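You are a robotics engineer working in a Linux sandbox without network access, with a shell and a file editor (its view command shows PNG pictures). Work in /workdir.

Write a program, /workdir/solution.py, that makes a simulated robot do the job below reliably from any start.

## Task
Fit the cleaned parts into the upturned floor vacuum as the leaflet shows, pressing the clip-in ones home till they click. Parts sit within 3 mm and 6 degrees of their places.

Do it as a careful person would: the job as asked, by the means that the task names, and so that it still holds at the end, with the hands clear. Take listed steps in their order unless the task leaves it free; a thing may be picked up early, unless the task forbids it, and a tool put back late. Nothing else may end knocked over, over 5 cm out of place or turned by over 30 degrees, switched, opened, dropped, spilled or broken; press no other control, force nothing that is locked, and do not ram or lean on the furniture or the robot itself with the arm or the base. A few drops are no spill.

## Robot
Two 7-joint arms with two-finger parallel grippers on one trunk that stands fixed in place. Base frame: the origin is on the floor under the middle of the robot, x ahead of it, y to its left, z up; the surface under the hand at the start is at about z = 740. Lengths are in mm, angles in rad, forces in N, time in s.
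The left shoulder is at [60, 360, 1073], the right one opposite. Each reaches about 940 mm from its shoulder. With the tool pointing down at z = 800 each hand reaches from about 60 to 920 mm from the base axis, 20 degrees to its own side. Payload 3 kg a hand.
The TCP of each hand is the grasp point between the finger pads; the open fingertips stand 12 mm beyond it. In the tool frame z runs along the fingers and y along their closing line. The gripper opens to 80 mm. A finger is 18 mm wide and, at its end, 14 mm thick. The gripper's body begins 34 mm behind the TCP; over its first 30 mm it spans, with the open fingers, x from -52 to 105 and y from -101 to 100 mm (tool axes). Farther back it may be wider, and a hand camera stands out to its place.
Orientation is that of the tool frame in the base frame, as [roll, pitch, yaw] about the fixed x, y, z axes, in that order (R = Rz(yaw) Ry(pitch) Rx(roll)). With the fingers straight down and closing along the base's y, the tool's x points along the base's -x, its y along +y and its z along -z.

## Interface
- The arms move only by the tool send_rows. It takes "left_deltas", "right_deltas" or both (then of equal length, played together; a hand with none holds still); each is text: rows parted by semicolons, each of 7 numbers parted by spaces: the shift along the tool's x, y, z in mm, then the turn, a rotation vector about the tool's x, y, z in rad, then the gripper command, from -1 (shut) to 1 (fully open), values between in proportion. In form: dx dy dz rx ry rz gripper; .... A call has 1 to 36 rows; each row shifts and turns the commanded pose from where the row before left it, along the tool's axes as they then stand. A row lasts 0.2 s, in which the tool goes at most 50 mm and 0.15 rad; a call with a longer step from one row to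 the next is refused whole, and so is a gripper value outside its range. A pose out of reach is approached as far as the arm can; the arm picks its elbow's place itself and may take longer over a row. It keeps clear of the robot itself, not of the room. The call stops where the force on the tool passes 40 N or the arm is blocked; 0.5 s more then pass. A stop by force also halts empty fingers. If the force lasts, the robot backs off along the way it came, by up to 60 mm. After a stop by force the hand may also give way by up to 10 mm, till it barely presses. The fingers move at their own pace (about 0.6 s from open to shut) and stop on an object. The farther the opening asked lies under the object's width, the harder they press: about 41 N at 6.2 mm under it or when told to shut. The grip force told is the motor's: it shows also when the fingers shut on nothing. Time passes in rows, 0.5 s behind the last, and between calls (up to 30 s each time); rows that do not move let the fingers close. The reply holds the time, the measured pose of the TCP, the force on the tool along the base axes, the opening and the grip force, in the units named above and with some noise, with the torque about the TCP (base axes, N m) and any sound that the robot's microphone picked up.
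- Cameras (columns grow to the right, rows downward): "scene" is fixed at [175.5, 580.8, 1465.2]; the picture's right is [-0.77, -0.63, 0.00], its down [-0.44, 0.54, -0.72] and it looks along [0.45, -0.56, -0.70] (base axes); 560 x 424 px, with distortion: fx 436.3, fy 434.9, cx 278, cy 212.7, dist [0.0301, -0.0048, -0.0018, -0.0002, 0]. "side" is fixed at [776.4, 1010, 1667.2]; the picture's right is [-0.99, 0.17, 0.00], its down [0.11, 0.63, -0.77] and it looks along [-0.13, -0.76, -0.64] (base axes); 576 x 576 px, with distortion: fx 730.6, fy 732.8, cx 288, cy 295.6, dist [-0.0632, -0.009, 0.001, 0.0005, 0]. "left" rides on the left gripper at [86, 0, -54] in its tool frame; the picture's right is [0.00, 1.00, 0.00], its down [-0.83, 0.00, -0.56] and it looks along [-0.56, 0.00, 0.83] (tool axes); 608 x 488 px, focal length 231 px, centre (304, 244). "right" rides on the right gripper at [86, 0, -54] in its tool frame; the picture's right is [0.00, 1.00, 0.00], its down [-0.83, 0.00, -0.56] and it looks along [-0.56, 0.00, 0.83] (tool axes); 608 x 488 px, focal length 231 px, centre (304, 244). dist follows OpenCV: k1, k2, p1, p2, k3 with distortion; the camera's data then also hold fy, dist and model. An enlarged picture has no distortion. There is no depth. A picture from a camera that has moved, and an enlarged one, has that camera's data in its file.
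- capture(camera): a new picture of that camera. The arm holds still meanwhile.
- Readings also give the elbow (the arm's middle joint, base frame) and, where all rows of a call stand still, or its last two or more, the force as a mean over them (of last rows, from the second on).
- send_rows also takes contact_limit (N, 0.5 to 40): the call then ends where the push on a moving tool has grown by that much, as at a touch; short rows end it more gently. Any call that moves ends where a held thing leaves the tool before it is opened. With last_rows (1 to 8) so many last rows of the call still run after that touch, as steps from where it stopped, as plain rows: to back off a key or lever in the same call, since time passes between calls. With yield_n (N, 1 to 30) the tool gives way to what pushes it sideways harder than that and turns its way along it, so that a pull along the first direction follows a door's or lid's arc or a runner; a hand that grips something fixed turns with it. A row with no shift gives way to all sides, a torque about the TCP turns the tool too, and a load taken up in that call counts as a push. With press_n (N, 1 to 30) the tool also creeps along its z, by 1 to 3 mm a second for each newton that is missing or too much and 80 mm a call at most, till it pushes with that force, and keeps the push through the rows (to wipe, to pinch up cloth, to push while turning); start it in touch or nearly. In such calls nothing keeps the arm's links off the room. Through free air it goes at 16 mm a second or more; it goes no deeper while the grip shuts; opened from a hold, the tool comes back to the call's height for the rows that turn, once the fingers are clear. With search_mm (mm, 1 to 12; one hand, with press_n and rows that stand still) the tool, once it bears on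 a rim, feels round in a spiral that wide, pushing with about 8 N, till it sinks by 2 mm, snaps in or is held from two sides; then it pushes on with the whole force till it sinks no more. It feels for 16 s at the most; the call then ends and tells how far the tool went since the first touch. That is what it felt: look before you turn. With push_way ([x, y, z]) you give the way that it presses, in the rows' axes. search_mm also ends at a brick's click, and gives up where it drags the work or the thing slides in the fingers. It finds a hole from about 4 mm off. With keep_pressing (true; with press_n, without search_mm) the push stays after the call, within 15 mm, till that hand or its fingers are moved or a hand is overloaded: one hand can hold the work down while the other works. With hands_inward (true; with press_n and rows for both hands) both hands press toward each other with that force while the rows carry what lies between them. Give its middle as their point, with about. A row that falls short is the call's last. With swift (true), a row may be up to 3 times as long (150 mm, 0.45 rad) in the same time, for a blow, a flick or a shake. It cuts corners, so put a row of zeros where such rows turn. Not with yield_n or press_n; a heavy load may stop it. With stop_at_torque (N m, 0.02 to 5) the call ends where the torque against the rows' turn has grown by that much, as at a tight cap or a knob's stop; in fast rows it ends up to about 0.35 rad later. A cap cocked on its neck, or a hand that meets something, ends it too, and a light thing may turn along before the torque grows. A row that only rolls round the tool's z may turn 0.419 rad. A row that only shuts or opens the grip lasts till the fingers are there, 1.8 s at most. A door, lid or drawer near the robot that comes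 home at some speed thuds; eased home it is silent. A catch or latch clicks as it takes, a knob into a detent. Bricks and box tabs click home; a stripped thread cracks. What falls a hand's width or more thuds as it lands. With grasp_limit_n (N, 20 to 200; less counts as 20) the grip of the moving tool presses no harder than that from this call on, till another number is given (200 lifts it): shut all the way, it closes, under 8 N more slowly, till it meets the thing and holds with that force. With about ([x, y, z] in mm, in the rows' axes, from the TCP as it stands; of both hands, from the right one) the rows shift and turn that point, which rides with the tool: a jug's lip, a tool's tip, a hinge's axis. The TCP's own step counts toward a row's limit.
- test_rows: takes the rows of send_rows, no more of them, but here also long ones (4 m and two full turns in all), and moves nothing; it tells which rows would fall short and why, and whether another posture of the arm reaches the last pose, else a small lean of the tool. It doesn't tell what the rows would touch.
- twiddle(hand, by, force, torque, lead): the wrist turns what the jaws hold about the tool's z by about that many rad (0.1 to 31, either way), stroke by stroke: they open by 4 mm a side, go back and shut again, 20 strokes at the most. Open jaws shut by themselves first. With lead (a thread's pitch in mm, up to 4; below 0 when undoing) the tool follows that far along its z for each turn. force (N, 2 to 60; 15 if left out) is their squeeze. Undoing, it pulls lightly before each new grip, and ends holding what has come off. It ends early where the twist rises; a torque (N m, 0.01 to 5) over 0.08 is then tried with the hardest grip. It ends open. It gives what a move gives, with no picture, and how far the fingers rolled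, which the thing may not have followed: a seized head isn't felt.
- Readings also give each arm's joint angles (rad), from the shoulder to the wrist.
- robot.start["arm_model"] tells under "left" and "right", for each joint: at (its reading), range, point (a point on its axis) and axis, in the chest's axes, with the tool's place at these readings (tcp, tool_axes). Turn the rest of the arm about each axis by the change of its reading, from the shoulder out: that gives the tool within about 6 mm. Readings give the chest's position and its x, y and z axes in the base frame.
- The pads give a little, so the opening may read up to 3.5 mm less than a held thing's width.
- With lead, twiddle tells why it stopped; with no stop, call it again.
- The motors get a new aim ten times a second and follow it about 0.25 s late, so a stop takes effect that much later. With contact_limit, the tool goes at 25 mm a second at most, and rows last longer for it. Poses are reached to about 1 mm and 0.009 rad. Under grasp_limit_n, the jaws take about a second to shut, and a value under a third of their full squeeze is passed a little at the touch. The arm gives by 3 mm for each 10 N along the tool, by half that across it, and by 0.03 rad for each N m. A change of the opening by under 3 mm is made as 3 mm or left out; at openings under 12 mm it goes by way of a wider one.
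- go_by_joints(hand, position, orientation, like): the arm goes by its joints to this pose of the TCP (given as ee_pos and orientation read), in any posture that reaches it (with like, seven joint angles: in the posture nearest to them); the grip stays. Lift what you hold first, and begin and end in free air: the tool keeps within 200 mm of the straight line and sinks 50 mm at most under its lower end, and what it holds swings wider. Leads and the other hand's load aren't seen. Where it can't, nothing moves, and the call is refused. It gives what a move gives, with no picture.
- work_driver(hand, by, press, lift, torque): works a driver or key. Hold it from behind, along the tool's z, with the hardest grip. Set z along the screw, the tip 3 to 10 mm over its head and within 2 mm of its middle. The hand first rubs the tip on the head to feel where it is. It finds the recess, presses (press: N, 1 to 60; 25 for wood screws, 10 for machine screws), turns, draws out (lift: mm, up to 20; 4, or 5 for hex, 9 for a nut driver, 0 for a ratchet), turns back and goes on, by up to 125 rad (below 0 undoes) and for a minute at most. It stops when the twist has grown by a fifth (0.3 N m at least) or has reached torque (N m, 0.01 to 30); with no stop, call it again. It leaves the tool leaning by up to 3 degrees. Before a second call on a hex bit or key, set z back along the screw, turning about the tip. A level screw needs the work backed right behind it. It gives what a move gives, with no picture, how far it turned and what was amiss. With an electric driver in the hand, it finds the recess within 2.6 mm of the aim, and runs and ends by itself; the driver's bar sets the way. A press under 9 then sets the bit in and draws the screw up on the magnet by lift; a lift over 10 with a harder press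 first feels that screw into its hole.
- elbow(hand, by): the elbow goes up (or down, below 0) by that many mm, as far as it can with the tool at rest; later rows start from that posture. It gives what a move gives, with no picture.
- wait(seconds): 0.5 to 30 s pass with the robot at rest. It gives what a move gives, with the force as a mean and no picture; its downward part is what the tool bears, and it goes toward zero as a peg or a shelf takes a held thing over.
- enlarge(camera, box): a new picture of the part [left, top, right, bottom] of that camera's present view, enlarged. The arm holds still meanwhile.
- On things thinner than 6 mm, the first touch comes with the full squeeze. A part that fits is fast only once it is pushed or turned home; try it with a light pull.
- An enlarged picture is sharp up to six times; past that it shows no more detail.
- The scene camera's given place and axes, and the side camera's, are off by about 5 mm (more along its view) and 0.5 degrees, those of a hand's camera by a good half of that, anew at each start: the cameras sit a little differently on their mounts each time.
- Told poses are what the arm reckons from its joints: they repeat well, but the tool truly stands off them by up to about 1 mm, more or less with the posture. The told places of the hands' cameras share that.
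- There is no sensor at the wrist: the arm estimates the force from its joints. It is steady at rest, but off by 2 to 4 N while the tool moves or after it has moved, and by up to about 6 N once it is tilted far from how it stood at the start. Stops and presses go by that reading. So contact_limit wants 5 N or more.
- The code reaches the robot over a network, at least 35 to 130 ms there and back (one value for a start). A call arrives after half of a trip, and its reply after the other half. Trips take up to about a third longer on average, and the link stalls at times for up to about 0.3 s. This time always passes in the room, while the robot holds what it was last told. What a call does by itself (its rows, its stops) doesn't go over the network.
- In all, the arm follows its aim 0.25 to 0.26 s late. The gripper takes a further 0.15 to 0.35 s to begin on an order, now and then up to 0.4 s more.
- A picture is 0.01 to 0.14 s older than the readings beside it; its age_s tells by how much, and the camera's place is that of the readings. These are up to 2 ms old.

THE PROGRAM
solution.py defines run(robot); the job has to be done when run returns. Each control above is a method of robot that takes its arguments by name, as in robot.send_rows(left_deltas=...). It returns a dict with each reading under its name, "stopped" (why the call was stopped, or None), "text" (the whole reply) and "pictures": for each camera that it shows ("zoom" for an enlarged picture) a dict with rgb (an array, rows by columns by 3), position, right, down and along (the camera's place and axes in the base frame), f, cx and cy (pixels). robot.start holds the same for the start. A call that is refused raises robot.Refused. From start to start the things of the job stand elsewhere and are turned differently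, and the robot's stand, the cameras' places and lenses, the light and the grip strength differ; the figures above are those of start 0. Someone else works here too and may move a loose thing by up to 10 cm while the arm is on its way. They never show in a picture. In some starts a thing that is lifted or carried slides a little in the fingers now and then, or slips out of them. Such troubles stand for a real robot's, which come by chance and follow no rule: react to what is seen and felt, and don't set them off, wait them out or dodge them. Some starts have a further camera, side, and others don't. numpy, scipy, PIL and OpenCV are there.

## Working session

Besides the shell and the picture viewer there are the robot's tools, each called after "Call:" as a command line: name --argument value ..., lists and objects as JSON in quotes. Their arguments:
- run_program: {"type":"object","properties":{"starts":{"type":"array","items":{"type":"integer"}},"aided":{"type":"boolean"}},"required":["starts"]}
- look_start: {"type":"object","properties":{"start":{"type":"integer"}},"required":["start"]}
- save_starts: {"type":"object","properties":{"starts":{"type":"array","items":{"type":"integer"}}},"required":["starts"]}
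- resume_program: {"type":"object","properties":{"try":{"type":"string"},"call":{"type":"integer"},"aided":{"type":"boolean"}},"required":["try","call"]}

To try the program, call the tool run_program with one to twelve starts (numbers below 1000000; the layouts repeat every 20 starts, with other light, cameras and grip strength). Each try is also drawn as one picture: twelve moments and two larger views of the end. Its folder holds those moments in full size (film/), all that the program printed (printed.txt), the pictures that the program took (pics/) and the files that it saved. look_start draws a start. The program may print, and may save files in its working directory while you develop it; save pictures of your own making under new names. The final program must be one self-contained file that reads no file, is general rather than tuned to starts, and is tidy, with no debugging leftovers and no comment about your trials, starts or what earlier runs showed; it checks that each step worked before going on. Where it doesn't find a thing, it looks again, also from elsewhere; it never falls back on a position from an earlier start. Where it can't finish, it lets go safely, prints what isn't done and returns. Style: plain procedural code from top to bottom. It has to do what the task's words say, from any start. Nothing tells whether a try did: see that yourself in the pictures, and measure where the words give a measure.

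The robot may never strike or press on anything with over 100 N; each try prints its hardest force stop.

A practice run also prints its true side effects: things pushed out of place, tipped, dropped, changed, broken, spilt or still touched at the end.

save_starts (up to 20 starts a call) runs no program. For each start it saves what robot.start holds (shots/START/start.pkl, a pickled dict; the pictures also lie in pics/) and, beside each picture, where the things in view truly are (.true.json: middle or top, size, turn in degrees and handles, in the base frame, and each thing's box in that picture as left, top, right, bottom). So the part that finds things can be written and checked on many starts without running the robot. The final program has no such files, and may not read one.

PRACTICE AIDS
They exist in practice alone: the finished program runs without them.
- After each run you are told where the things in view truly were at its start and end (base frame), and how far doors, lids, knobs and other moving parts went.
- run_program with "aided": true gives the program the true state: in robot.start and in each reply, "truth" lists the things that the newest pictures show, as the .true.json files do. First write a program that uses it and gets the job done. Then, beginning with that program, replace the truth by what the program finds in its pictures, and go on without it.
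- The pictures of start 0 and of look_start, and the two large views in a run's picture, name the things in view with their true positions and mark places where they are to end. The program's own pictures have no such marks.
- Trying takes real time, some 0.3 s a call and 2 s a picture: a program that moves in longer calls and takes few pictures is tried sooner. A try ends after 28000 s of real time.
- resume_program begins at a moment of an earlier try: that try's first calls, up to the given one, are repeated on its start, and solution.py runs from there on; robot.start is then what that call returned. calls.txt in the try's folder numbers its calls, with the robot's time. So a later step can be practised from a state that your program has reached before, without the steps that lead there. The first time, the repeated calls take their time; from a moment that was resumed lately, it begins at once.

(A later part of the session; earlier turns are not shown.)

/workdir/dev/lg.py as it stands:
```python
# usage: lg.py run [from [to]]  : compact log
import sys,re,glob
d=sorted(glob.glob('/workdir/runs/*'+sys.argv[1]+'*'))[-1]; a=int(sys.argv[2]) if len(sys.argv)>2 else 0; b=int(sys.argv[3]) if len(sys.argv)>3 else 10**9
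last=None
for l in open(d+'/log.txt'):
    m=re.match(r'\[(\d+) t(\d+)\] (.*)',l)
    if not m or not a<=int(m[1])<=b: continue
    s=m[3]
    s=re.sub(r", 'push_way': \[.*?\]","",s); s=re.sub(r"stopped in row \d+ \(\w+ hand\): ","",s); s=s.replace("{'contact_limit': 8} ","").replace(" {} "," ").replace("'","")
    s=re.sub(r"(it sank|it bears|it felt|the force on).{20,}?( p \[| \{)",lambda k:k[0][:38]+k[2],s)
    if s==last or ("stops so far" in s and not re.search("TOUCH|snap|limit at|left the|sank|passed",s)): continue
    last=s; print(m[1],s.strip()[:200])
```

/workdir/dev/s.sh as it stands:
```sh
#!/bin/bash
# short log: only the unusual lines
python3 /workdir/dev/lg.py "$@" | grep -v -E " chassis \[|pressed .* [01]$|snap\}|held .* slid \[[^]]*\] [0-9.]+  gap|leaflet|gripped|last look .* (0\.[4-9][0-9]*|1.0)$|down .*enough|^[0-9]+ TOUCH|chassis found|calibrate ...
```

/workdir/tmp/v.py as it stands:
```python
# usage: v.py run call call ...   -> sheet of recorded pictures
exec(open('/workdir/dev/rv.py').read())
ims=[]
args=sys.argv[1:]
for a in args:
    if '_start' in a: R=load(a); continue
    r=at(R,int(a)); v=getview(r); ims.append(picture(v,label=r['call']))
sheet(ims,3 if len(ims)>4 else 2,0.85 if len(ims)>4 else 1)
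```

Call:
run_program --starts '[103,104,105,118]'

```text
start 103: the program ran to its end; ended at 1293 s after 828 calls; force stops 3, the hardest at 40 N; side effects: none; picture: runs/018_start103/film.png
truly, at the start (base frame, mm): floor vacuum chassis middle [416.0, 87.0, 773.0], turned 0.0 degrees; bristle roller middle [339.0, 393.0, 754.0], turned 130.0 degrees; rubber roller middle [444.0, 379.0, 754.0], turned -87.0 degrees; battery pack middle [607.0, 7.0, 750.0], turned -1.0 degrees; dust cup middle [380.0, -169.0, 762.0], turned -90.0 degrees; pleated filter middle [318.0, -118.0, 757.0], turned 6.0 degrees; brush guard middle [524.0, 365.0, 746.0], turned -90.0 degrees; wheel unit middle [612.0, 161.0, 755.0], turned -78.0 degrees; wheel unit middle [625.0, 293.0, 755.0], turned -25.0 degrees; battery cover middle [548.0, -236.0, 747.0], turned -81.0 degrees; ball caster middle [460.0, -311.0, 752.0], turned 145.0 degrees; corner brush middle [619.0, -104.0, 748.0], turned -70.0 degrees; corner brush middle [740.0, -239.0, 748.0], turned -150.0 degrees; dust cup lid middle [452.0, -131.0, 746.0], turned -92.0 degrees; red label bottle middle [529.0, -400.0, 800.0], turned -90.0 degrees; caster stand middle [449.0, -255.0, 749.0], turned -90.0 degrees
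truly, at the end (base frame, mm): floor vacuum chassis middle [416.0, 87.0, 773.0], turned 0.0 degrees; bristle roller middle [416.0, 78.0, 785.0], turned 180.0 degrees; rubber roller middle [416.0, 111.0, 785.0], turned 180.0 degrees; battery pack middle [416.0, 23.0, 784.0], turned 0.0 degrees; dust cup middle [416.0, 172.0, 784.0], turned 0.0 degrees; pleated filter middle [450.0, 171.0, 783.0], turned 0.0 degrees; brush guard middle [416.0, 95.0, 801.0], turned 0.0 degrees; wheel unit middle [312.0, 95.0, 794.0], turned 180.0 degrees; wheel unit middle [520.0, 94.0, 794.0], turned 180.0 degrees; battery cover middle [416.0, 23.0, 802.0], turned 179.0 degrees; ball caster middle [415.0, -26.0, 803.0], turned 125.0 degrees; corner brush middle [493.0, 16.0, 806.0], turned 120.0 degrees; corner brush middle [342.0, 9.0, 806.0], turned -1.0 degrees; dust cup lid middle [416.0, 172.0, 809.0], turned 0.0 degrees; green label bottle middle [444.0, -480.0, 800.0], turned -90.0 degrees; trigger head middle [436.0, -393.0, 772.0], turned -2.0 degrees
All parts are fitted.
calls 828 t 1293 real 1032 surveys 2 {'=====': 23, 'pick failed': 1, 'felt': 2, 'SLID': 4, 'NO PLAN': 1, 'NOT HOME': 1, 'DRAG': 1, 'again': 5, 'out of reach': 1}

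start 104: the program ran to its end; ended at 1071 s after 711 calls; force stops 1, the hardest at 40 N; side effects: none; picture: runs/018_start104/film.png
truly, at the start (base frame, mm): floor vacuum chassis middle [489.0, -60.0, 773.0], turned -90.0 degrees; bristle roller middle [359.0, 236.0, 754.0], turned 105.0 degrees; rubber roller middle [432.0, 207.0, 754.0], turned -87.0 degrees; battery pack middle [564.0, -265.0, 750.0], turned -93.0 degrees; dust cup middle [339.0, -408.0, 762.0], turned 20.0 degrees; pleated filter middle [360.0, -289.0, 757.0], turned -157.0 degrees; brush guard middle [518.0, 245.0, 746.0], turned -84.0 degrees; wheel unit middle [671.0, 221.0, 755.0], turned -148.0 degrees; wheel unit middle [709.0, 342.0, 755.0], turned -20.0 degrees; battery cover middle [543.0, -404.0, 747.0], turned -85.0 degrees; ball caster middle [622.0, -248.0, 752.0], turned -5.0 degrees; corner brush middle [643.0, -334.0, 748.0], turned 103.0 degrees; corner brush middle [779.0, -366.0, 748.0], turned -68.0 degrees; dust cup lid middle [459.0, -279.0, 746.0], turned -88.0 degrees; leaflet middle [793.0, -60.0, 873.0], turned -90.0 degrees; caster stand middle [449.0, -405.0, 749.0], turned -90.0 degrees
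truly, at the end (base frame, mm): floor vacuum chassis middle [489.0, -61.0, 773.0], turned -90.0 degrees; bristle roller middle [481.0, -62.0, 785.0], turned 90.0 degrees; rubber roller middle [514.0, -62.0, 785.0], turned -90.0 degrees; battery pack middle [425.0, -61.0, 784.0], turned 89.0 degrees; dust cup middle [574.0, -60.0, 784.0], turned -90.0 degrees; pleated filter middle [574.0, -96.0, 783.0], turned -90.0 degrees; brush guard middle [497.0, -61.0, 801.0], turned -90.0 degrees; wheel unit middle [497.0, -165.0, 794.0], turned -90.0 degrees; wheel unit middle [497.0, 43.0, 794.0], turned -90.0 degrees; battery cover middle [425.0, -61.0, 802.0], turned 90.0 degrees; ball caster middle [376.0, -61.0, 803.0], turned 166.0 degrees; corner brush middle [404.0, 25.0, 806.0], turned 150.0 degrees; corner brush middle [418.0, -139.0, 806.0], turned 30.0 degrees; dust cup lid middle [574.0, -60.0, 809.0], turned -90.0 degrees; trigger head middle [427.0, -545.0, 772.0], turned 0.0 degrees; green label bottle middle [444.0, -630.0, 800.0], turned -90.0 degrees
All parts are fitted.
calls 711 t 1071 real 822 surveys 1 {'=====': 20, 'pick failed': 3, 'felt': 2, 'again': 5}

start 105: the program ran to its end; ended at 970 s after 654 calls; force stops 1, the hardest at 40 N; side effects: none; picture: runs/018_start105/film.png
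truly, at the start (base frame, mm): floor vacuum chassis middle [426.0, 106.0, 773.0], turned -168.0 degrees; bristle roller middle [411.0, 400.0, 754.0], turned -81.0 degrees; rubber roller middle [479.0, 367.0, 754.0], turned -90.0 degrees; battery pack middle [651.0, 48.0, 750.0], turned 6.0 degrees; dust cup middle [370.0, -161.0, 762.0], turned -65.0 degrees; pleated filter middle [523.0, -323.0, 757.0], turned 112.0 degrees; brush guard middle [624.0, 418.0, 746.0], turned 15.0 degrees; wheel unit middle [655.0, 145.0, 755.0], turned -141.0 degrees; wheel unit middle [789.0, 399.0, 755.0], turned 7.0 degrees; battery cover middle [615.0, -268.0, 747.0], turned -93.0 degrees; ball caster middle [794.0, -179.0, 752.0], turned 42.0 degrees; corner brush middle [668.0, -124.0, 748.0], turned -178.0 degrees; corner brush middle [714.0, -236.0, 748.0], turned 3.0 degrees; dust cup lid middle [525.0, -128.0, 746.0], turned 5.0 degrees; caster stand middle [499.0, -255.0, 749.0], turned -90.0 degrees; red label bottle middle [579.0, -400.0, 800.0], turned -90.0 degrees
truly, at the end (base frame, mm): floor vacuum chassis middle [423.0, 107.0, 773.0], turned -168.0 degrees; bristle roller middle [422.0, 115.0, 785.0], turned 13.0 degrees; rubber roller middle [429.0, 83.0, 785.0], turned -168.0 degrees; battery pack middle [410.0, 169.0, 784.0], turned 13.0 degrees; dust cup middle [441.0, 23.0, 784.0], turned -168.0 degrees; pleated filter middle [407.0, 16.0, 783.0], turned 13.0 degrees; brush guard middle [425.0, 99.0, 801.0], turned 12.0 degrees; wheel unit middle [527.0, 121.0, 794.0], turned -168.0 degrees; wheel unit middle [323.0, 77.0, 794.0], turned 12.0 degrees; battery cover middle [410.0, 169.0, 802.0], turned 12.0 degrees; ball caster middle [399.0, 217.0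, 803.0], turned 60.0 degrees; corner brush middle [318.0, 164.0, 806.0], turned -168.0 degrees; corner brush middle [489.0, 209.0, 806.0], turned 72.0 degrees; dust cup lid middle [441.0, 23.0, 809.0], turned -168.0 degrees; green label bottle middle [494.0, -480.0, 800.0], turned -90.0 degrees; trigger head middle [477.0, -395.0, 772.0], turned 0.0 degrees
All parts are fitted.
calls 654 t 970 real 786 surveys 1 {'=====': 19, 'felt': 2, 'SLID': 1, 'again': 2}

start 118: the program ran to its end; ended at 559 s after 347 calls; force stops 0; side effects: none; picture: runs/018_start118/film.png
truly, at the start (base frame, mm): floor vacuum chassis middle [589.0, 140.0, 773.0], turned -90.0 degrees; bristle roller middle [407.0, 375.0, 754.0], turned -94.0 degrees; rubber roller middle [494.0, 391.0, 754.0], turned -103.0 degrees; battery pack middle [627.0, -274.0, 751.0], turned 131.0 degrees; dust cup middle [408.0, -38.0, 762.0], turned -88.0 degrees; pleated filter middle [528.0, -138.0, 757.0], turned -27.0 degrees; brush guard middle [623.0, 385.0, 746.0], turned -95.0 degrees; wheel unit middle [737.0, 458.0, 755.0], turned 103.0 degrees; wheel unit middle [759.0, 156.0, 755.0], turned -2.0 degrees; battery cover middle [630.0, -167.0, 747.0], turned 5.0 degrees; ball caster middle [479.0, -44.0, 752.0], turned -175.0 degrees; corner brush middle [715.0, -73.0, 748.0], turned -79.0 degrees; corner brush middle [861.0, -170.0, 748.0], turned 138.0 degrees; dust cup lid middle [447.0, -218.0, 746.0], turned 97.0 degrees; caster stand middle [549.0, -205.0, 749.0], turned -90.0 degrees; trigger head middle [527.0, -345.0, 772.0], turned 0.0 degrees
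truly, at the end (base frame, mm): floor vacuum chassis middle [587.0, 140.0, 773.0], turned -90.0 degrees; bristle roller middle [581.0, 138.0, 803.0], turned -89.0 degrees; rubber roller middle [612.0, 141.0, 785.0], turned 90.0 degrees; battery pack middle [524.0, 141.0, 784.0], turned 90.0 degrees; dust cup middle [408.0, -38.0, 762.0], turned -88.0 degrees; pleated filter middle [528.0, -138.0, 757.0], turned -27.0 degrees; brush guard middle [623.0, 385.0, 746.0], turned -95.0 degrees; wheel unit middle [737.0, 458.0, 755.0], turned 103.0 degrees; wheel unit middle [759.0, 156.0, 755.0], turned -2.0 degrees; battery cover middle [523.0, 140.0, 802.0], turned -90.0 degrees; ball caster middle [479.0, -44.0, 752.0], turned -175.0 degrees; corner brush middle [715.0, -73.0, 748.0], turned -79.0 degrees; corner brush middle [861.0, -170.0, 748.0], turned 138.0 degrees; dust cup lid middle [447.0, -218.0, 746.0], turned 97.0 degrees; green label bottle middle [544.0, -430.0, 800.0], turned -90.0 degrees
Not fitted: bristle roller, guard, cup, filter, lid, wheel, wheel, caster, brush, brush
calls 347 t 559 real 480 surveys 3 {'=====': 4, 'felt': 1, 'SLID': 1, 'NO PLAN': 2, 'NOT HOME': 1, 'again': 5, 'MISSING': 2}
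```

```bash
cd /workdir && echo ---118; dev/s.sh 018_start118; echo ---103; dev/s.sh 018_start103
```

```text
---118
74 survey [589.8,140.7,798.1,0,0,-90.0] cover:0.79@631,-166 lid:0.73@448,-218 filter:0.69@528,-137 wheel:0.68@745,429 rubber roller:0.64@495,391 cup:0
76 ===== battery right [0,-1.8,24.9,11.8,11.8,-89.4] [525.8,140.7,773.6] True 9.92
106 ===== cover right [0,0,17.8,0,0,180.0] [526.2,141,795.3] True 0.14
121 held cover still [-0.2,-0.9,-0.2] 0.58 slid [-1.4,-0.8,0.1,0.3] 0.92 SLID gap 10.8
141 ===== rubber roller left [1.8,0,23.4,0,15,0.0] [614.7,140.9,771.3] True 5.69
180 ===== bristle roller right [-1.8,0,23.4,0,-15,0.0] [581.1,140.6,771.2] True 6.3
200 {press_n: 9, search_mm: 4} it sank and bears again, or is held fr {the right tool went since the first touch: [0.7, 0.3, -8.0]} p [581.7,139.6,810
200 felt bristle roller [1.4,-0.8,15.9]
209 {press_n: 15, search_mm: 3} it sank and bears again, or is held fr {the right tool went since the first touch: [-0.8, -0.8, -12.8]} p [581.5,70.2,
217 {press_n: 15, search_mm: 3}  {the right tool went since the first touch: [2.2, -0.3, 0.0]} p [583.5,211.2,824.1] F [-1.2,-0.8,10.7] gap 0.0
218 NOT HOME bristle roller
232 again bristle roller 4 [(0.1, True), (0.08, True), (0.08, True)] at [578, 140, 805] tilt 12
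290 again bristle roller 4 [(0.12, True), (0.12, True), (0.1, True)] at [578, 140, 805] tilt 10
290 survey [588.2,140.4,798,0,0,-90.0] lid:0.82@448,-217 filter:0.66@528,-137 wheel:0.58@746,428 caster:0.53@498,-43 cup:0.46@408,-37 guard:0.36@624,3
290 NO PLAN bristle roller
345 again bristle roller 4 [(0.11, True), (0.1, True), (0.1, True)] at [578, 140, 804] tilt 8
345 survey [588.3,140.4,798,0,0,-90.0] wheel:0.72@745,429 cup:0.62@409,-37 lid:0.56@447,-218 filter:0.53@528,-137 caster:0.48@498,-44 wheel:0.42@730,1
345 NO PLAN bristle roller
347 real seconds 480.27
---103
69 survey [415,87.9,797.9,0,0,-0.3] wheel:0.88@605,191 wheel:0.88@597,307 cover:0.81@547,-235 rubber roller:0.77@443,380 lid:0.74@451,-130 cup:0.68@38
71 ===== battery left [0,0,23,0,0,180.0] [414.6,23.9,773.4] True 3.73
101 ===== cover left [1.8,0,19.7,23.5,0,178.5] [414.6,23.3,795.1] True 1.59
134 ===== rubber roller left [1.8,0,23.4,0,15,0.0] [414.8,111.9,771.3] True 8.26
173 test_rows: right hand would fall short: row 4 (row 4: the arm would meet the other arm; short by 96.0 mm and 0.227 rad; another posture of the arm
174 test_rows: right hand would fall short: row 2, 3, 4 (row 2: joint 4 at its end (1 is at the shoulder); short by 142.0 mm and 0.401 rad; another po
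176 ===== bristle roller right [-1.8,0,23.4,0,-15,0.0] [414.8,79.3,771.2] True 7.19
178 test_rows: right hand would fall short: row 5, 6 (row 5: the arm would meet the other arm; short by 171.0 mm and 0.401 rad; another posture of the
179 test_rows: right hand would fall short: row 2, 3, 4, 5, 6 (row 2: joint 4 at its end (1 is at the shoulder); short by 153.0 mm and 0.419 rad; anot
206 {press_n: 15, search_mm: 3} it sank and bears again, or is held fr {the right tool went since the first touch: [2.6, -3.0, -21.8]} p [487.5,75.9,8
218 ===== guard left [-1.8,-36,17.9,-23.5,0,178.5] [414.9,95.8,795.2] True 2.02
222 last look guard [0.6,1.9,0.0] 1.28 -0.0
234 again guard 4 [(0.72, False), (0.15, False), (0.1, True)] at [467, 419, 746] tilt 0
236 ===== guard left [-1.8,36,17.9,-23.5,0,178.5] [414.9,95.8,795.2] True 3.08
269 ===== cup left [13.6,-1.8,43.9,11.8,11.8,-89.4] [415.1,172.8,762.7] True 5.33
299 ===== filter left [0,-1.8,38.9,11.8,11.8,-89.4] [451.4,172.7,765.0] True 4.54
329 ===== lid left [0,0,16.5,0,0,180.0] [415.4,172.7,802.2] True 2.96
349 {press_n: 9, search_mm: 4}  {the left tool went since the first touch: [1.5, 0.4, -0.1]} p [418.3,170.5,821.1] F [-0.8,-0.4,5.5] gap 49.0
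349 felt lid [1.6,-0.9,4.0]
360 {press_n: 15, search_mm: 3} the force on the tool passed its limit {the left tool went since the first touch: [2.9, 0.6, 0.1]} p [419,172,831.4] F
363 {press_n: 15, search_mm: 3} the force on the tool passed its limit {the left tool went since the first touch: [0.8, 1.9, 0.2]} p [417.6,173.4,831.
364 NOT HOME lid
376 again lid 4 [(0.26, True), (0.25, True), (0.09, True)] at [418, 172, 812] tilt 3
379 test_rows: right hand would fall short: row 2, 3, 4, 5 (row 2: the arm would meet the robots body; short by 293.0 mm and 0.017 rad; another postur
380 test_rows: right hand would fall short: row 2, 3, 4, 5 (row 2: the arm would meet the robots body; short by 230.0 mm and 0.017 rad; another postur
381 test_rows: right hand would fall short: row 2, 3, 4, 5 (row 2: the arm would meet the robots body; short by 201.0 mm and 0.017 rad; another postur
382 test_rows: right hand would fall short: row 2, 3, 4, 5 (row 2: the arm would meet the robots body; short by 191.0 mm and 0.017 rad; another postur
382 out of reach right [0,0,16.5,0,0,0.0]
384 ===== lid right [0,0,16.5,0,0,180.0] [415.6,172.2,802.0] True 1.2
404 {press_n: 9, search_mm: 4}  {the right tool went since the first touch: [0.3, 1.6, -0.3]} p [416.1,173.4,821.9] F [-4.3,-4.2,7.9] gap 49.0
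404 felt lid [0.4,1.9,4.0]
425 ===== wheel left [-8,0,24,0,-57,0.0] [583.8,398.8,754.9] False 23.88
447 ===== wheel left [-8,0,24,-85.9,0,158.2] [656,432,739.9] False 13.18
452 last look wheel [0,0,0.0] 0.05 0.38
470 ===== wheel left [0,0,50,0,0,-90.0] [518.9,95,764.0] True 1.46
485 held wheel still [0,0.3,-0.1] 0.46 slid [0.6,0.3,-1.2,0] 0.66 SLID gap 18.0
503 ===== wheel left [-9,0,30.3,69.3,-69.3,-69.3] [285.8,-181.2,754.9] False 26.11
518 held wheel still [0,0.8,0.0] 0.27 slid [0.1,0.8,3.1,-0.2] 0.93 SLID gap 59.4
525 ===== wheel left [-8,0,24,-85.9,0,158.2] [590,-248,739.9] False 13.35
529 last look wheel [0,-0.3,0.0] 0.37 0.34
550 ===== wheel right [0,0,50,0,0,90.0] [311.1,96.6,764.7] True 2.47
565 held wheel still [-0.1,0.7,-0.1] 0.57 slid [-0.4,0.7,-0.8,-1.4] 0.75 SLID gap 18.0
585 ===== caster left [-21.5,-10.4,22.6,-71.9,-70,93.7] [380.3,-284.9,751.9] False -5.25 DRAG
594 dragged [-94,34.2,0.0] [-89.9,34.7,-18.6] None
597 ===== caster left [-5.5,0,26,0,-57,0.0] [414.3,-25.2,785.4] True 3.07
601 last look caster [-0.2,0,0.0] 0.05 0.0
611 test_rows: right hand would fall short: row 4, 5 (row 4: the arm would meet the robots body; short by 30.0 mm and 0.454 rad; no clear posture reac
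612 test_rows: right hand would fall short: row 2, 3, 4, 5 (row 2: the arm would meet the robots body; short by 43.0 mm and 0.209 rad; no clear postur
613 test_rows: right hand would fall short: row 4, 5 (row 4: the arm would meet the robots body; short by 34.0 mm and 0.122 rad; no clear posture reac
614 test_rows: right hand would fall short: row 2, 3, 4, 5 (row 2: the arm would meet the robots body; short by 123.0 mm and 0.332 rad; no clear postu
620 again caster 4 [(0.45, False), (0.24, True), (0.21, True)] at [396, -376, 752] tilt 90
620 NO PLAN caster
666 survey [415.1,87.8,797.9,0,0,-0.3] brush:0.48@616,-95 brush:0.90@746,-234 caster:0.37@378,-372  []
670 ===== caster left [-7.9,0,18,-155.9,0,90.0] [318,-181.4,751.9] False 18.65
675 last look caster [0.9,-0.5,0] 0.15 0.34
678 pick failed 33.8
690 test_rows: right hand would fall short: row 12, 13, 14 (row 12: the arm would meet the robots body; short by 3.0 mm and 0.401 rad; another posture
691 test_rows: right hand would fall short: row 5, 6, 7, 8, 9, 10, 11, 12, 13, 14 (row 5: the arm would meet the robots body; short by 16.0 mm and 0.4
692 test_rows: right hand would fall short: row 13, 14 (row 13: the arm would meet the robots body; short by 15.0 mm and 0.436 rad; another posture of
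693 test_rows: right hand would fall short: row 3, 4, 5, 6, 7, 8, 9, 10, 11, 12, 13, 14 (row 3: the arm would meet the robots body; short by 3.0 mm an
699 again caster 4 [(0.37, False), (0.26, True), (0.22, True)] at [395, -376, 752] tilt 90
703 ===== caster left [-7.8,0,16.5,-166.3,0,68.9] [309.3,-179.1,751.9] False 22.37
708 last look caster [0.9,-0.6,0.0] 0.68 0.36
726 ===== caster left [-5.5,0,26,0,-53,0.0] [414.4,-25.2,784.9] True 0.82
760 ===== brush left [-3.2,5.6,15.5,0,0,-60.0] [496.5,9.2,798.0] True 0.06
795 ===== brush right [4.7,0,17.4,-23.5,0,178.5] [332.8,9.5,798.6] True 1.52
810 held brush still [-0.1,1,-0.1] 0.57 slid [-2.3,1,0.1,0.2] 0.93 SLID gap 22.7
828 real seconds 1031.69
```

```bash
cd /workdir && echo ---104; dev/s.sh 018_start104; echo ---105; dev/s.sh 018_start105
```

```text
---104
76 survey [487.9,-59.8,798.9,0.1,0,-90.0] cover:0.81@542,-404 lid:0.77@458,-278 wheel:0.75@695,237 wheel:0.74@680,332 filter:0.71@359,-288 cup:0.71@33
80 ===== battery right [-1.8,0,24.9,-23.5,0,178.5] [423.9,-59.7,774.3] True 5.32
110 ===== cover right [-1.8,0,19.7,-23.5,0,178.5] [424.1,-60.2,795.2] True 3.15
143 ===== rubber roller right [0,0,21.5,0,0,0.0] [512.6,-60.3,771.8] True 3.99
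154 pick failed 24.1
170 again rubber roller 4 [(0.79, False), (0.66, True), (0.63, True)] at [430, 207, 755] tilt 0
174 ===== rubber roller right [1.8,0,23.4,0,15,0.0] [512.6,-60.3,771.8] True 5.28
185 pick failed 24.1
201 again rubber roller 4 [(0.78, False), (0.62, True), (0.61, True)] at [428, 207, 755] tilt 0
203 ===== rubber roller left [-1.8,0,23.4,-23.5,0,178.5] [512.6,-60.3,771.8] True 5.34
242 ===== bristle roller right [0,0,21.5,0,0,0.0] [479.6,-59.6,771.7] True 4.89
246 last look bristle roller [-0.2,-0.5,0] 0.06 0.21
255 test_rows: left hand would fall short: row 4, 5 (row 4: joint 2, 4 at its end (1 is at the shoulder); short by 12.0 mm and 0.175 rad; no clear pos
256 test_rows: left hand would fall short: row 2, 3, 4, 5 (row 2: joint 2, 4 at its end (1 is at the shoulder); short by 21.0 mm and 0.105 rad; no cle
257 test_rows: left hand would fall short: row 4, 5 (row 4: joint 2, 4 at its end (1 is at the shoulder); short by 13.0 mm and 0.035 rad; no clear pos
258 test_rows: left hand would fall short: row 2, 3, 4, 5 (row 2: joint 2, 4 at its end (1 is at the shoulder); short by 97.0 mm and 0.262 rad; no cle
264 again bristle roller 4 [(0.39, False), (0.32, True), (0.32, True)] at [358, 236, 755] tilt 0
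268 ===== bristle roller right [1.8,0,23.4,0,15,0.0] [479.6,-59.6,771.7] True 5.43
279 pick failed 24.1
290 test_rows: left hand would fall short: row 4, 5 (row 4: joint 2, 4 at its end (1 is at the shoulder); short by 12.0 mm and 0.157 rad; no clear pos
291 test_rows: left hand would fall short: row 2, 3, 4, 5 (row 2: joint 2, 4 at its end (1 is at the shoulder); short by 20.0 mm and 0.087 rad; no cle
292 test_rows: left hand would fall short: row 4, 5 (row 4: joint 2, 4 at its end (1 is at the shoulder); short by 12.0 mm and 0.035 rad; no clear pos
293 test_rows: left hand would fall short: row 2, 3, 4, 5 (row 2: joint 2, 4 at its end (1 is at the shoulder); short by 96.0 mm and 0.262 rad; no cle
299 again bristle roller 4 [(0.38, False), (0.33, True), (0.32, True)] at [357, 236, 755] tilt 0
301 ===== bristle roller left [-1.8,0,23.4,-23.5,0,178.5] [479.6,-59.6,771.7] True 6.13
338 ===== guard left [-1.8,-36,17.9,-23.5,0,178.5] [495.8,-59.6,796.2] True 1.12
371 ===== cup left [13.6,1.8,43.9,-11.8,-11.8,-89.4] [573.1,-59.6,763.6] True 5.67
401 ===== filter left [0,0,37,0,0,-90.0] [572.7,-95.6,765.8] True 3.61
433 ===== lid right [-1.8,0,18.4,-23.5,0,178.5] [573,-59.8,802.9] True 3.56
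453 {press_n: 9, search_mm: 4}  {the right tool went since the first touch: [0.0, 1.7, -0.1]} p [574.4,-57.7,824.7] F [-1,1.7,5.1] gap 49.0
453 felt lid [0.2,1.4,4.3]
477 ===== wheel left [-8,0,24,0,-33,0.0] [600,144,740.9] False 14.71
500 ===== wheel left [0,0,50,0,0,90.0] [495.9,-163.9,765.0] True 1.3
533 ===== wheel left [-9,0,20.3,0,-90,0] [671.2,308.2,755.9] False 25.79
555 ===== wheel left [-8,0,24,0,-37,0.0] [594,156,740.9] False 12.7
577 ===== wheel left [0,0,50,0,0,90.0] [496.8,44.1,765.5] True 1.51
612 ===== caster right [-5.5,0,26,0,-57,0.0] [375.5,-60.6,786.3] True 5.85
647 ===== brush right [-3.3,-5.6,15.5,0,0,60.0] [409.6,21.3,798.5] True 0.61
677 ===== brush right [4.7,0,17.4,0,-15,0.0] [410.1,-141.9,798.5] True 1.03
697 {press_n: 9, search_mm: 4} it sank and bears again, or is held fr {the right tool went since the first touch: [-0.9, -2.0, 0.5]} p [407,-141.7,816
697 felt brush [-0.5,-1.6,1.3]
711 real seconds 822.26
---105
69 survey [425.7,106.6,798.2,0,0,-168.1] wheel:0.86@678,164 cover:0.83@614,-267 wheel:0.77@759,395 lid:0.76@524,-128 battery:0.72@650,48 rubber roller
73 ===== battery right [0,0,23,0,0,0.0] [412.5,169.2,773.6] True 3.43
103 ===== cover right [-1.8,0,19.7,-23.5,0,178.5] [412.2,169.3,795.1] True 1.36
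138 ===== rubber roller left [1.8,0,23.4,0,15,0.0] [430.5,82.6,771.4] True 6.35
175 ===== bristle roller left [-1.8,0,23.4,-23.5,0,178.5] [423.8,115,771.2] True 6.49
212 ===== guard left [1.8,-36,17.9,0,15,0.0] [427.3,98.8,795.2] True 1.03
245 ===== cup left [13.6,0,42,0,0,90.0] [443,23.3,762.7] True 4.73
265 {press_n: 9, search_mm: 4} it sank and bears again, or is held fr {the left tool went since the first touch: [-1.8, 1.1, 0.0]} p [429.1,20.9,803.5
265 felt cup [-1.1,0.8,-1.0]
278 ===== filter right [3.5,0,39.9,0,30,0.0] [407.6,16.2,765.3] True 8.13
309 test_rows: left hand would fall short: row 2, 3, 4, 5 (row 2: the arm would meet the robots body; short by 211.0 mm and 0.017 rad; another posture
311 ===== lid left [16,0,16.5,0,0,0.0] [442.5,23.9,802.0] True 3.36
344 ===== wheel left [-8,0,24,0,-57,0.0] [616.8,223.8,755.2] False 22.84
366 ===== wheel left [-8,0,24,-85.9,0,158.2] [632,250,740.2] False 12.91
390 ===== wheel left [0,0,50,0,0,-90.0] [528.2,120.5,764.4] True 1.54
411 {press_n: 9, search_mm: 4}  {the left tool went since the first touch: [-2.0, 2.5, -0.2]} p [526.9,121,819.1] F [2.1,-1.2,5.4] gap 18.0
411 felt wheel [-2.9,2.6,4.6]
425 ===== wheel left [-10.9,-1.8,30.3,75.7,-58.1,-58.1] [624.8,191.8,755.2] False 27.27
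447 ===== wheel left [-8,0,24,-85.9,0,158.2] [630,250,740.2] False 13.57
470 ===== wheel left [0,1.8,51.9,-11.8,11.8,89.4] [324.3,78.8,764.5] True 2.21
505 ===== caster right [-5.5,0,26,0,-53,0.0] [352.9,-149.3,752.2] False 12.1
509 last look caster [0.3,-1,0.0] 4.45 0.15
510 test_rows: right hand would fall short: row 2, 3, 4, 5, 6, 7, 8, 9, 10, 11, 12, 13 (row 2: joint 7 at its end (1 is at the shoulder); short by 58.
513 test_rows: right hand would fall short: row 2, 3, 4, 5, 6, 7, 8, 9, 10, 11, 12, 13 (row 2: joint 7 at its end (1 is at the shoulder); short by 134
525 again caster 4 [(0.68, False), (0.13, True), (0.13, True)] at [794, -179, 752] tilt 90
527 ===== caster right [-6.9,0,19.6,0,-105,0] [383.1,-149.3,752.2] False 14.91
552 ===== caster left [-5.5,0,26,0,-57,0.0] [398.3,217.7,785.5] True 0.94
587 ===== brush right [6.5,0,15.5,0,0,0.0] [325.3,166.6,798.5] True 0.51
589 test_rows: right hand would fall short: row 2, 3 (row 2: the arm would meet the robots body; short by 118.0 mm and 0.262 rad; another posture of t
621 ===== brush right [-3.3,-5.6,15.5,0,0,60.0] [486,200.8,798.3] True 0.01
636 held brush still [-0.1,-0.3,-0.2] 0.59 slid [-1.4,-0.3,-0.1,0.0] 0.81 SLID gap 22.8
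654 real seconds 786.03
```

```bash
cd /workdir && python3 dev/lg.py 018_start118 141 232; python3 tmp/v.py 018_start118 184 191 196 197 224 226 228 230
```

```text
141 ===== rubber roller left [1.8,0,23.4,0,15,0.0] [614.7,140.9,771.3] True 5.69
145 last look rubber roller [0.1,0.6,0.0] 0.17 0.84
152 gripped rubber roller 23.9 [0.4,-0.7,0.2,0.3,0.1,0.1] pushed [0] 0.92
156 held rubber roller still [-0.3,0,-0.1] 0.9 slid [-0.4,0,-0.1,0.3] 0.9  gap 23.9
157 chassis [0.3,-0.3,0,0,0,0] 0.96
160 down rubber roller short 18.64 [0.2,-0.2,18.8] enough 21.64
168 pressed rubber roller [0.2,0,-0.3] [-2.4, -0.2, 9.2] 0
175 pressed rubber roller [0.6,-0.1,-0.2] [-2.9, 1.5, 10.2] 0
180 ===== bristle roller right [-1.8,0,23.4,0,-15,0.0] [581.1,140.6,771.2] True 6.3
184 last look bristle roller [-0.5,-0.2,0] 0.02 0.51
191 gripped bristle roller 23.9 [0,0,0.1,0.4,-0.2,0.1] pushed [0.1] 0.48
195 held bristle roller still [0,-0.6,0.0] 0.37 slid [1.8,-0.6,0.3,0.7] 0.48  gap 23.6
196 chassis [-0.3,-0.3,-0.5,0,-0.1,0.1] 0.97
199 TOUCH p [580.7,139,818.1] F [-0.2,0.6,1.1] gap 23.6
199 down bristle roller short 19.62 [0.5,-0.1,24.0] enough 22
200 {press_n: 9, search_mm: 4} it sank and bears again, or is held fr {the right tool went since the first touch: [0.7, 0.3, -8.0]} p [581.7,139.6,810.1] F [-1.6,-1.2,3.1] gap 23.6
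200 felt bristle roller [1.4,-0.8,15.9]
207 TOUCH p [581.8,70.7,824.1] F [1.3,-0.1,2.3] gap 0.0
208 pressed bristle roller [1.6,-0.3,13.1] [-1.8, -3.8, 10.1] 0
209 {press_n: 15, search_mm: 3} it sank and bears again, or is held fr {the right tool went since the first touch: [-0.8, -0.8, -12.8]} p [581.5,70.2,811.0] F [-0.6,1.7,2.4] gap 0.0
209 pressed bristle roller [0.8,-1.2,0.2] [-0.6, 1.7, 2.4] 0
215 TOUCH p [581.1,210.8,824.2] F [0.6,0.2,1.7] gap 0.0
216 pressed bristle roller [0.5,1,13.2] [-2.7, -0.9, 10.1] 0
217 {press_n: 15, search_mm: 3}  {the right tool went since the first touch: [2.2, -0.3, 0.0]} p [583.5,211.2,824.1] F [-1.2,-0.8,10.7] gap 0.0
217 pressed bristle roller [2.7,0.8,13.4] [-1.2, -0.8, 10.7] 0
218 NOT HOME bristle roller
232 again bristle roller 4 [(0.1, True), (0.08, True), (0.08, True)] at [578, 140, 805] tilt 12
```

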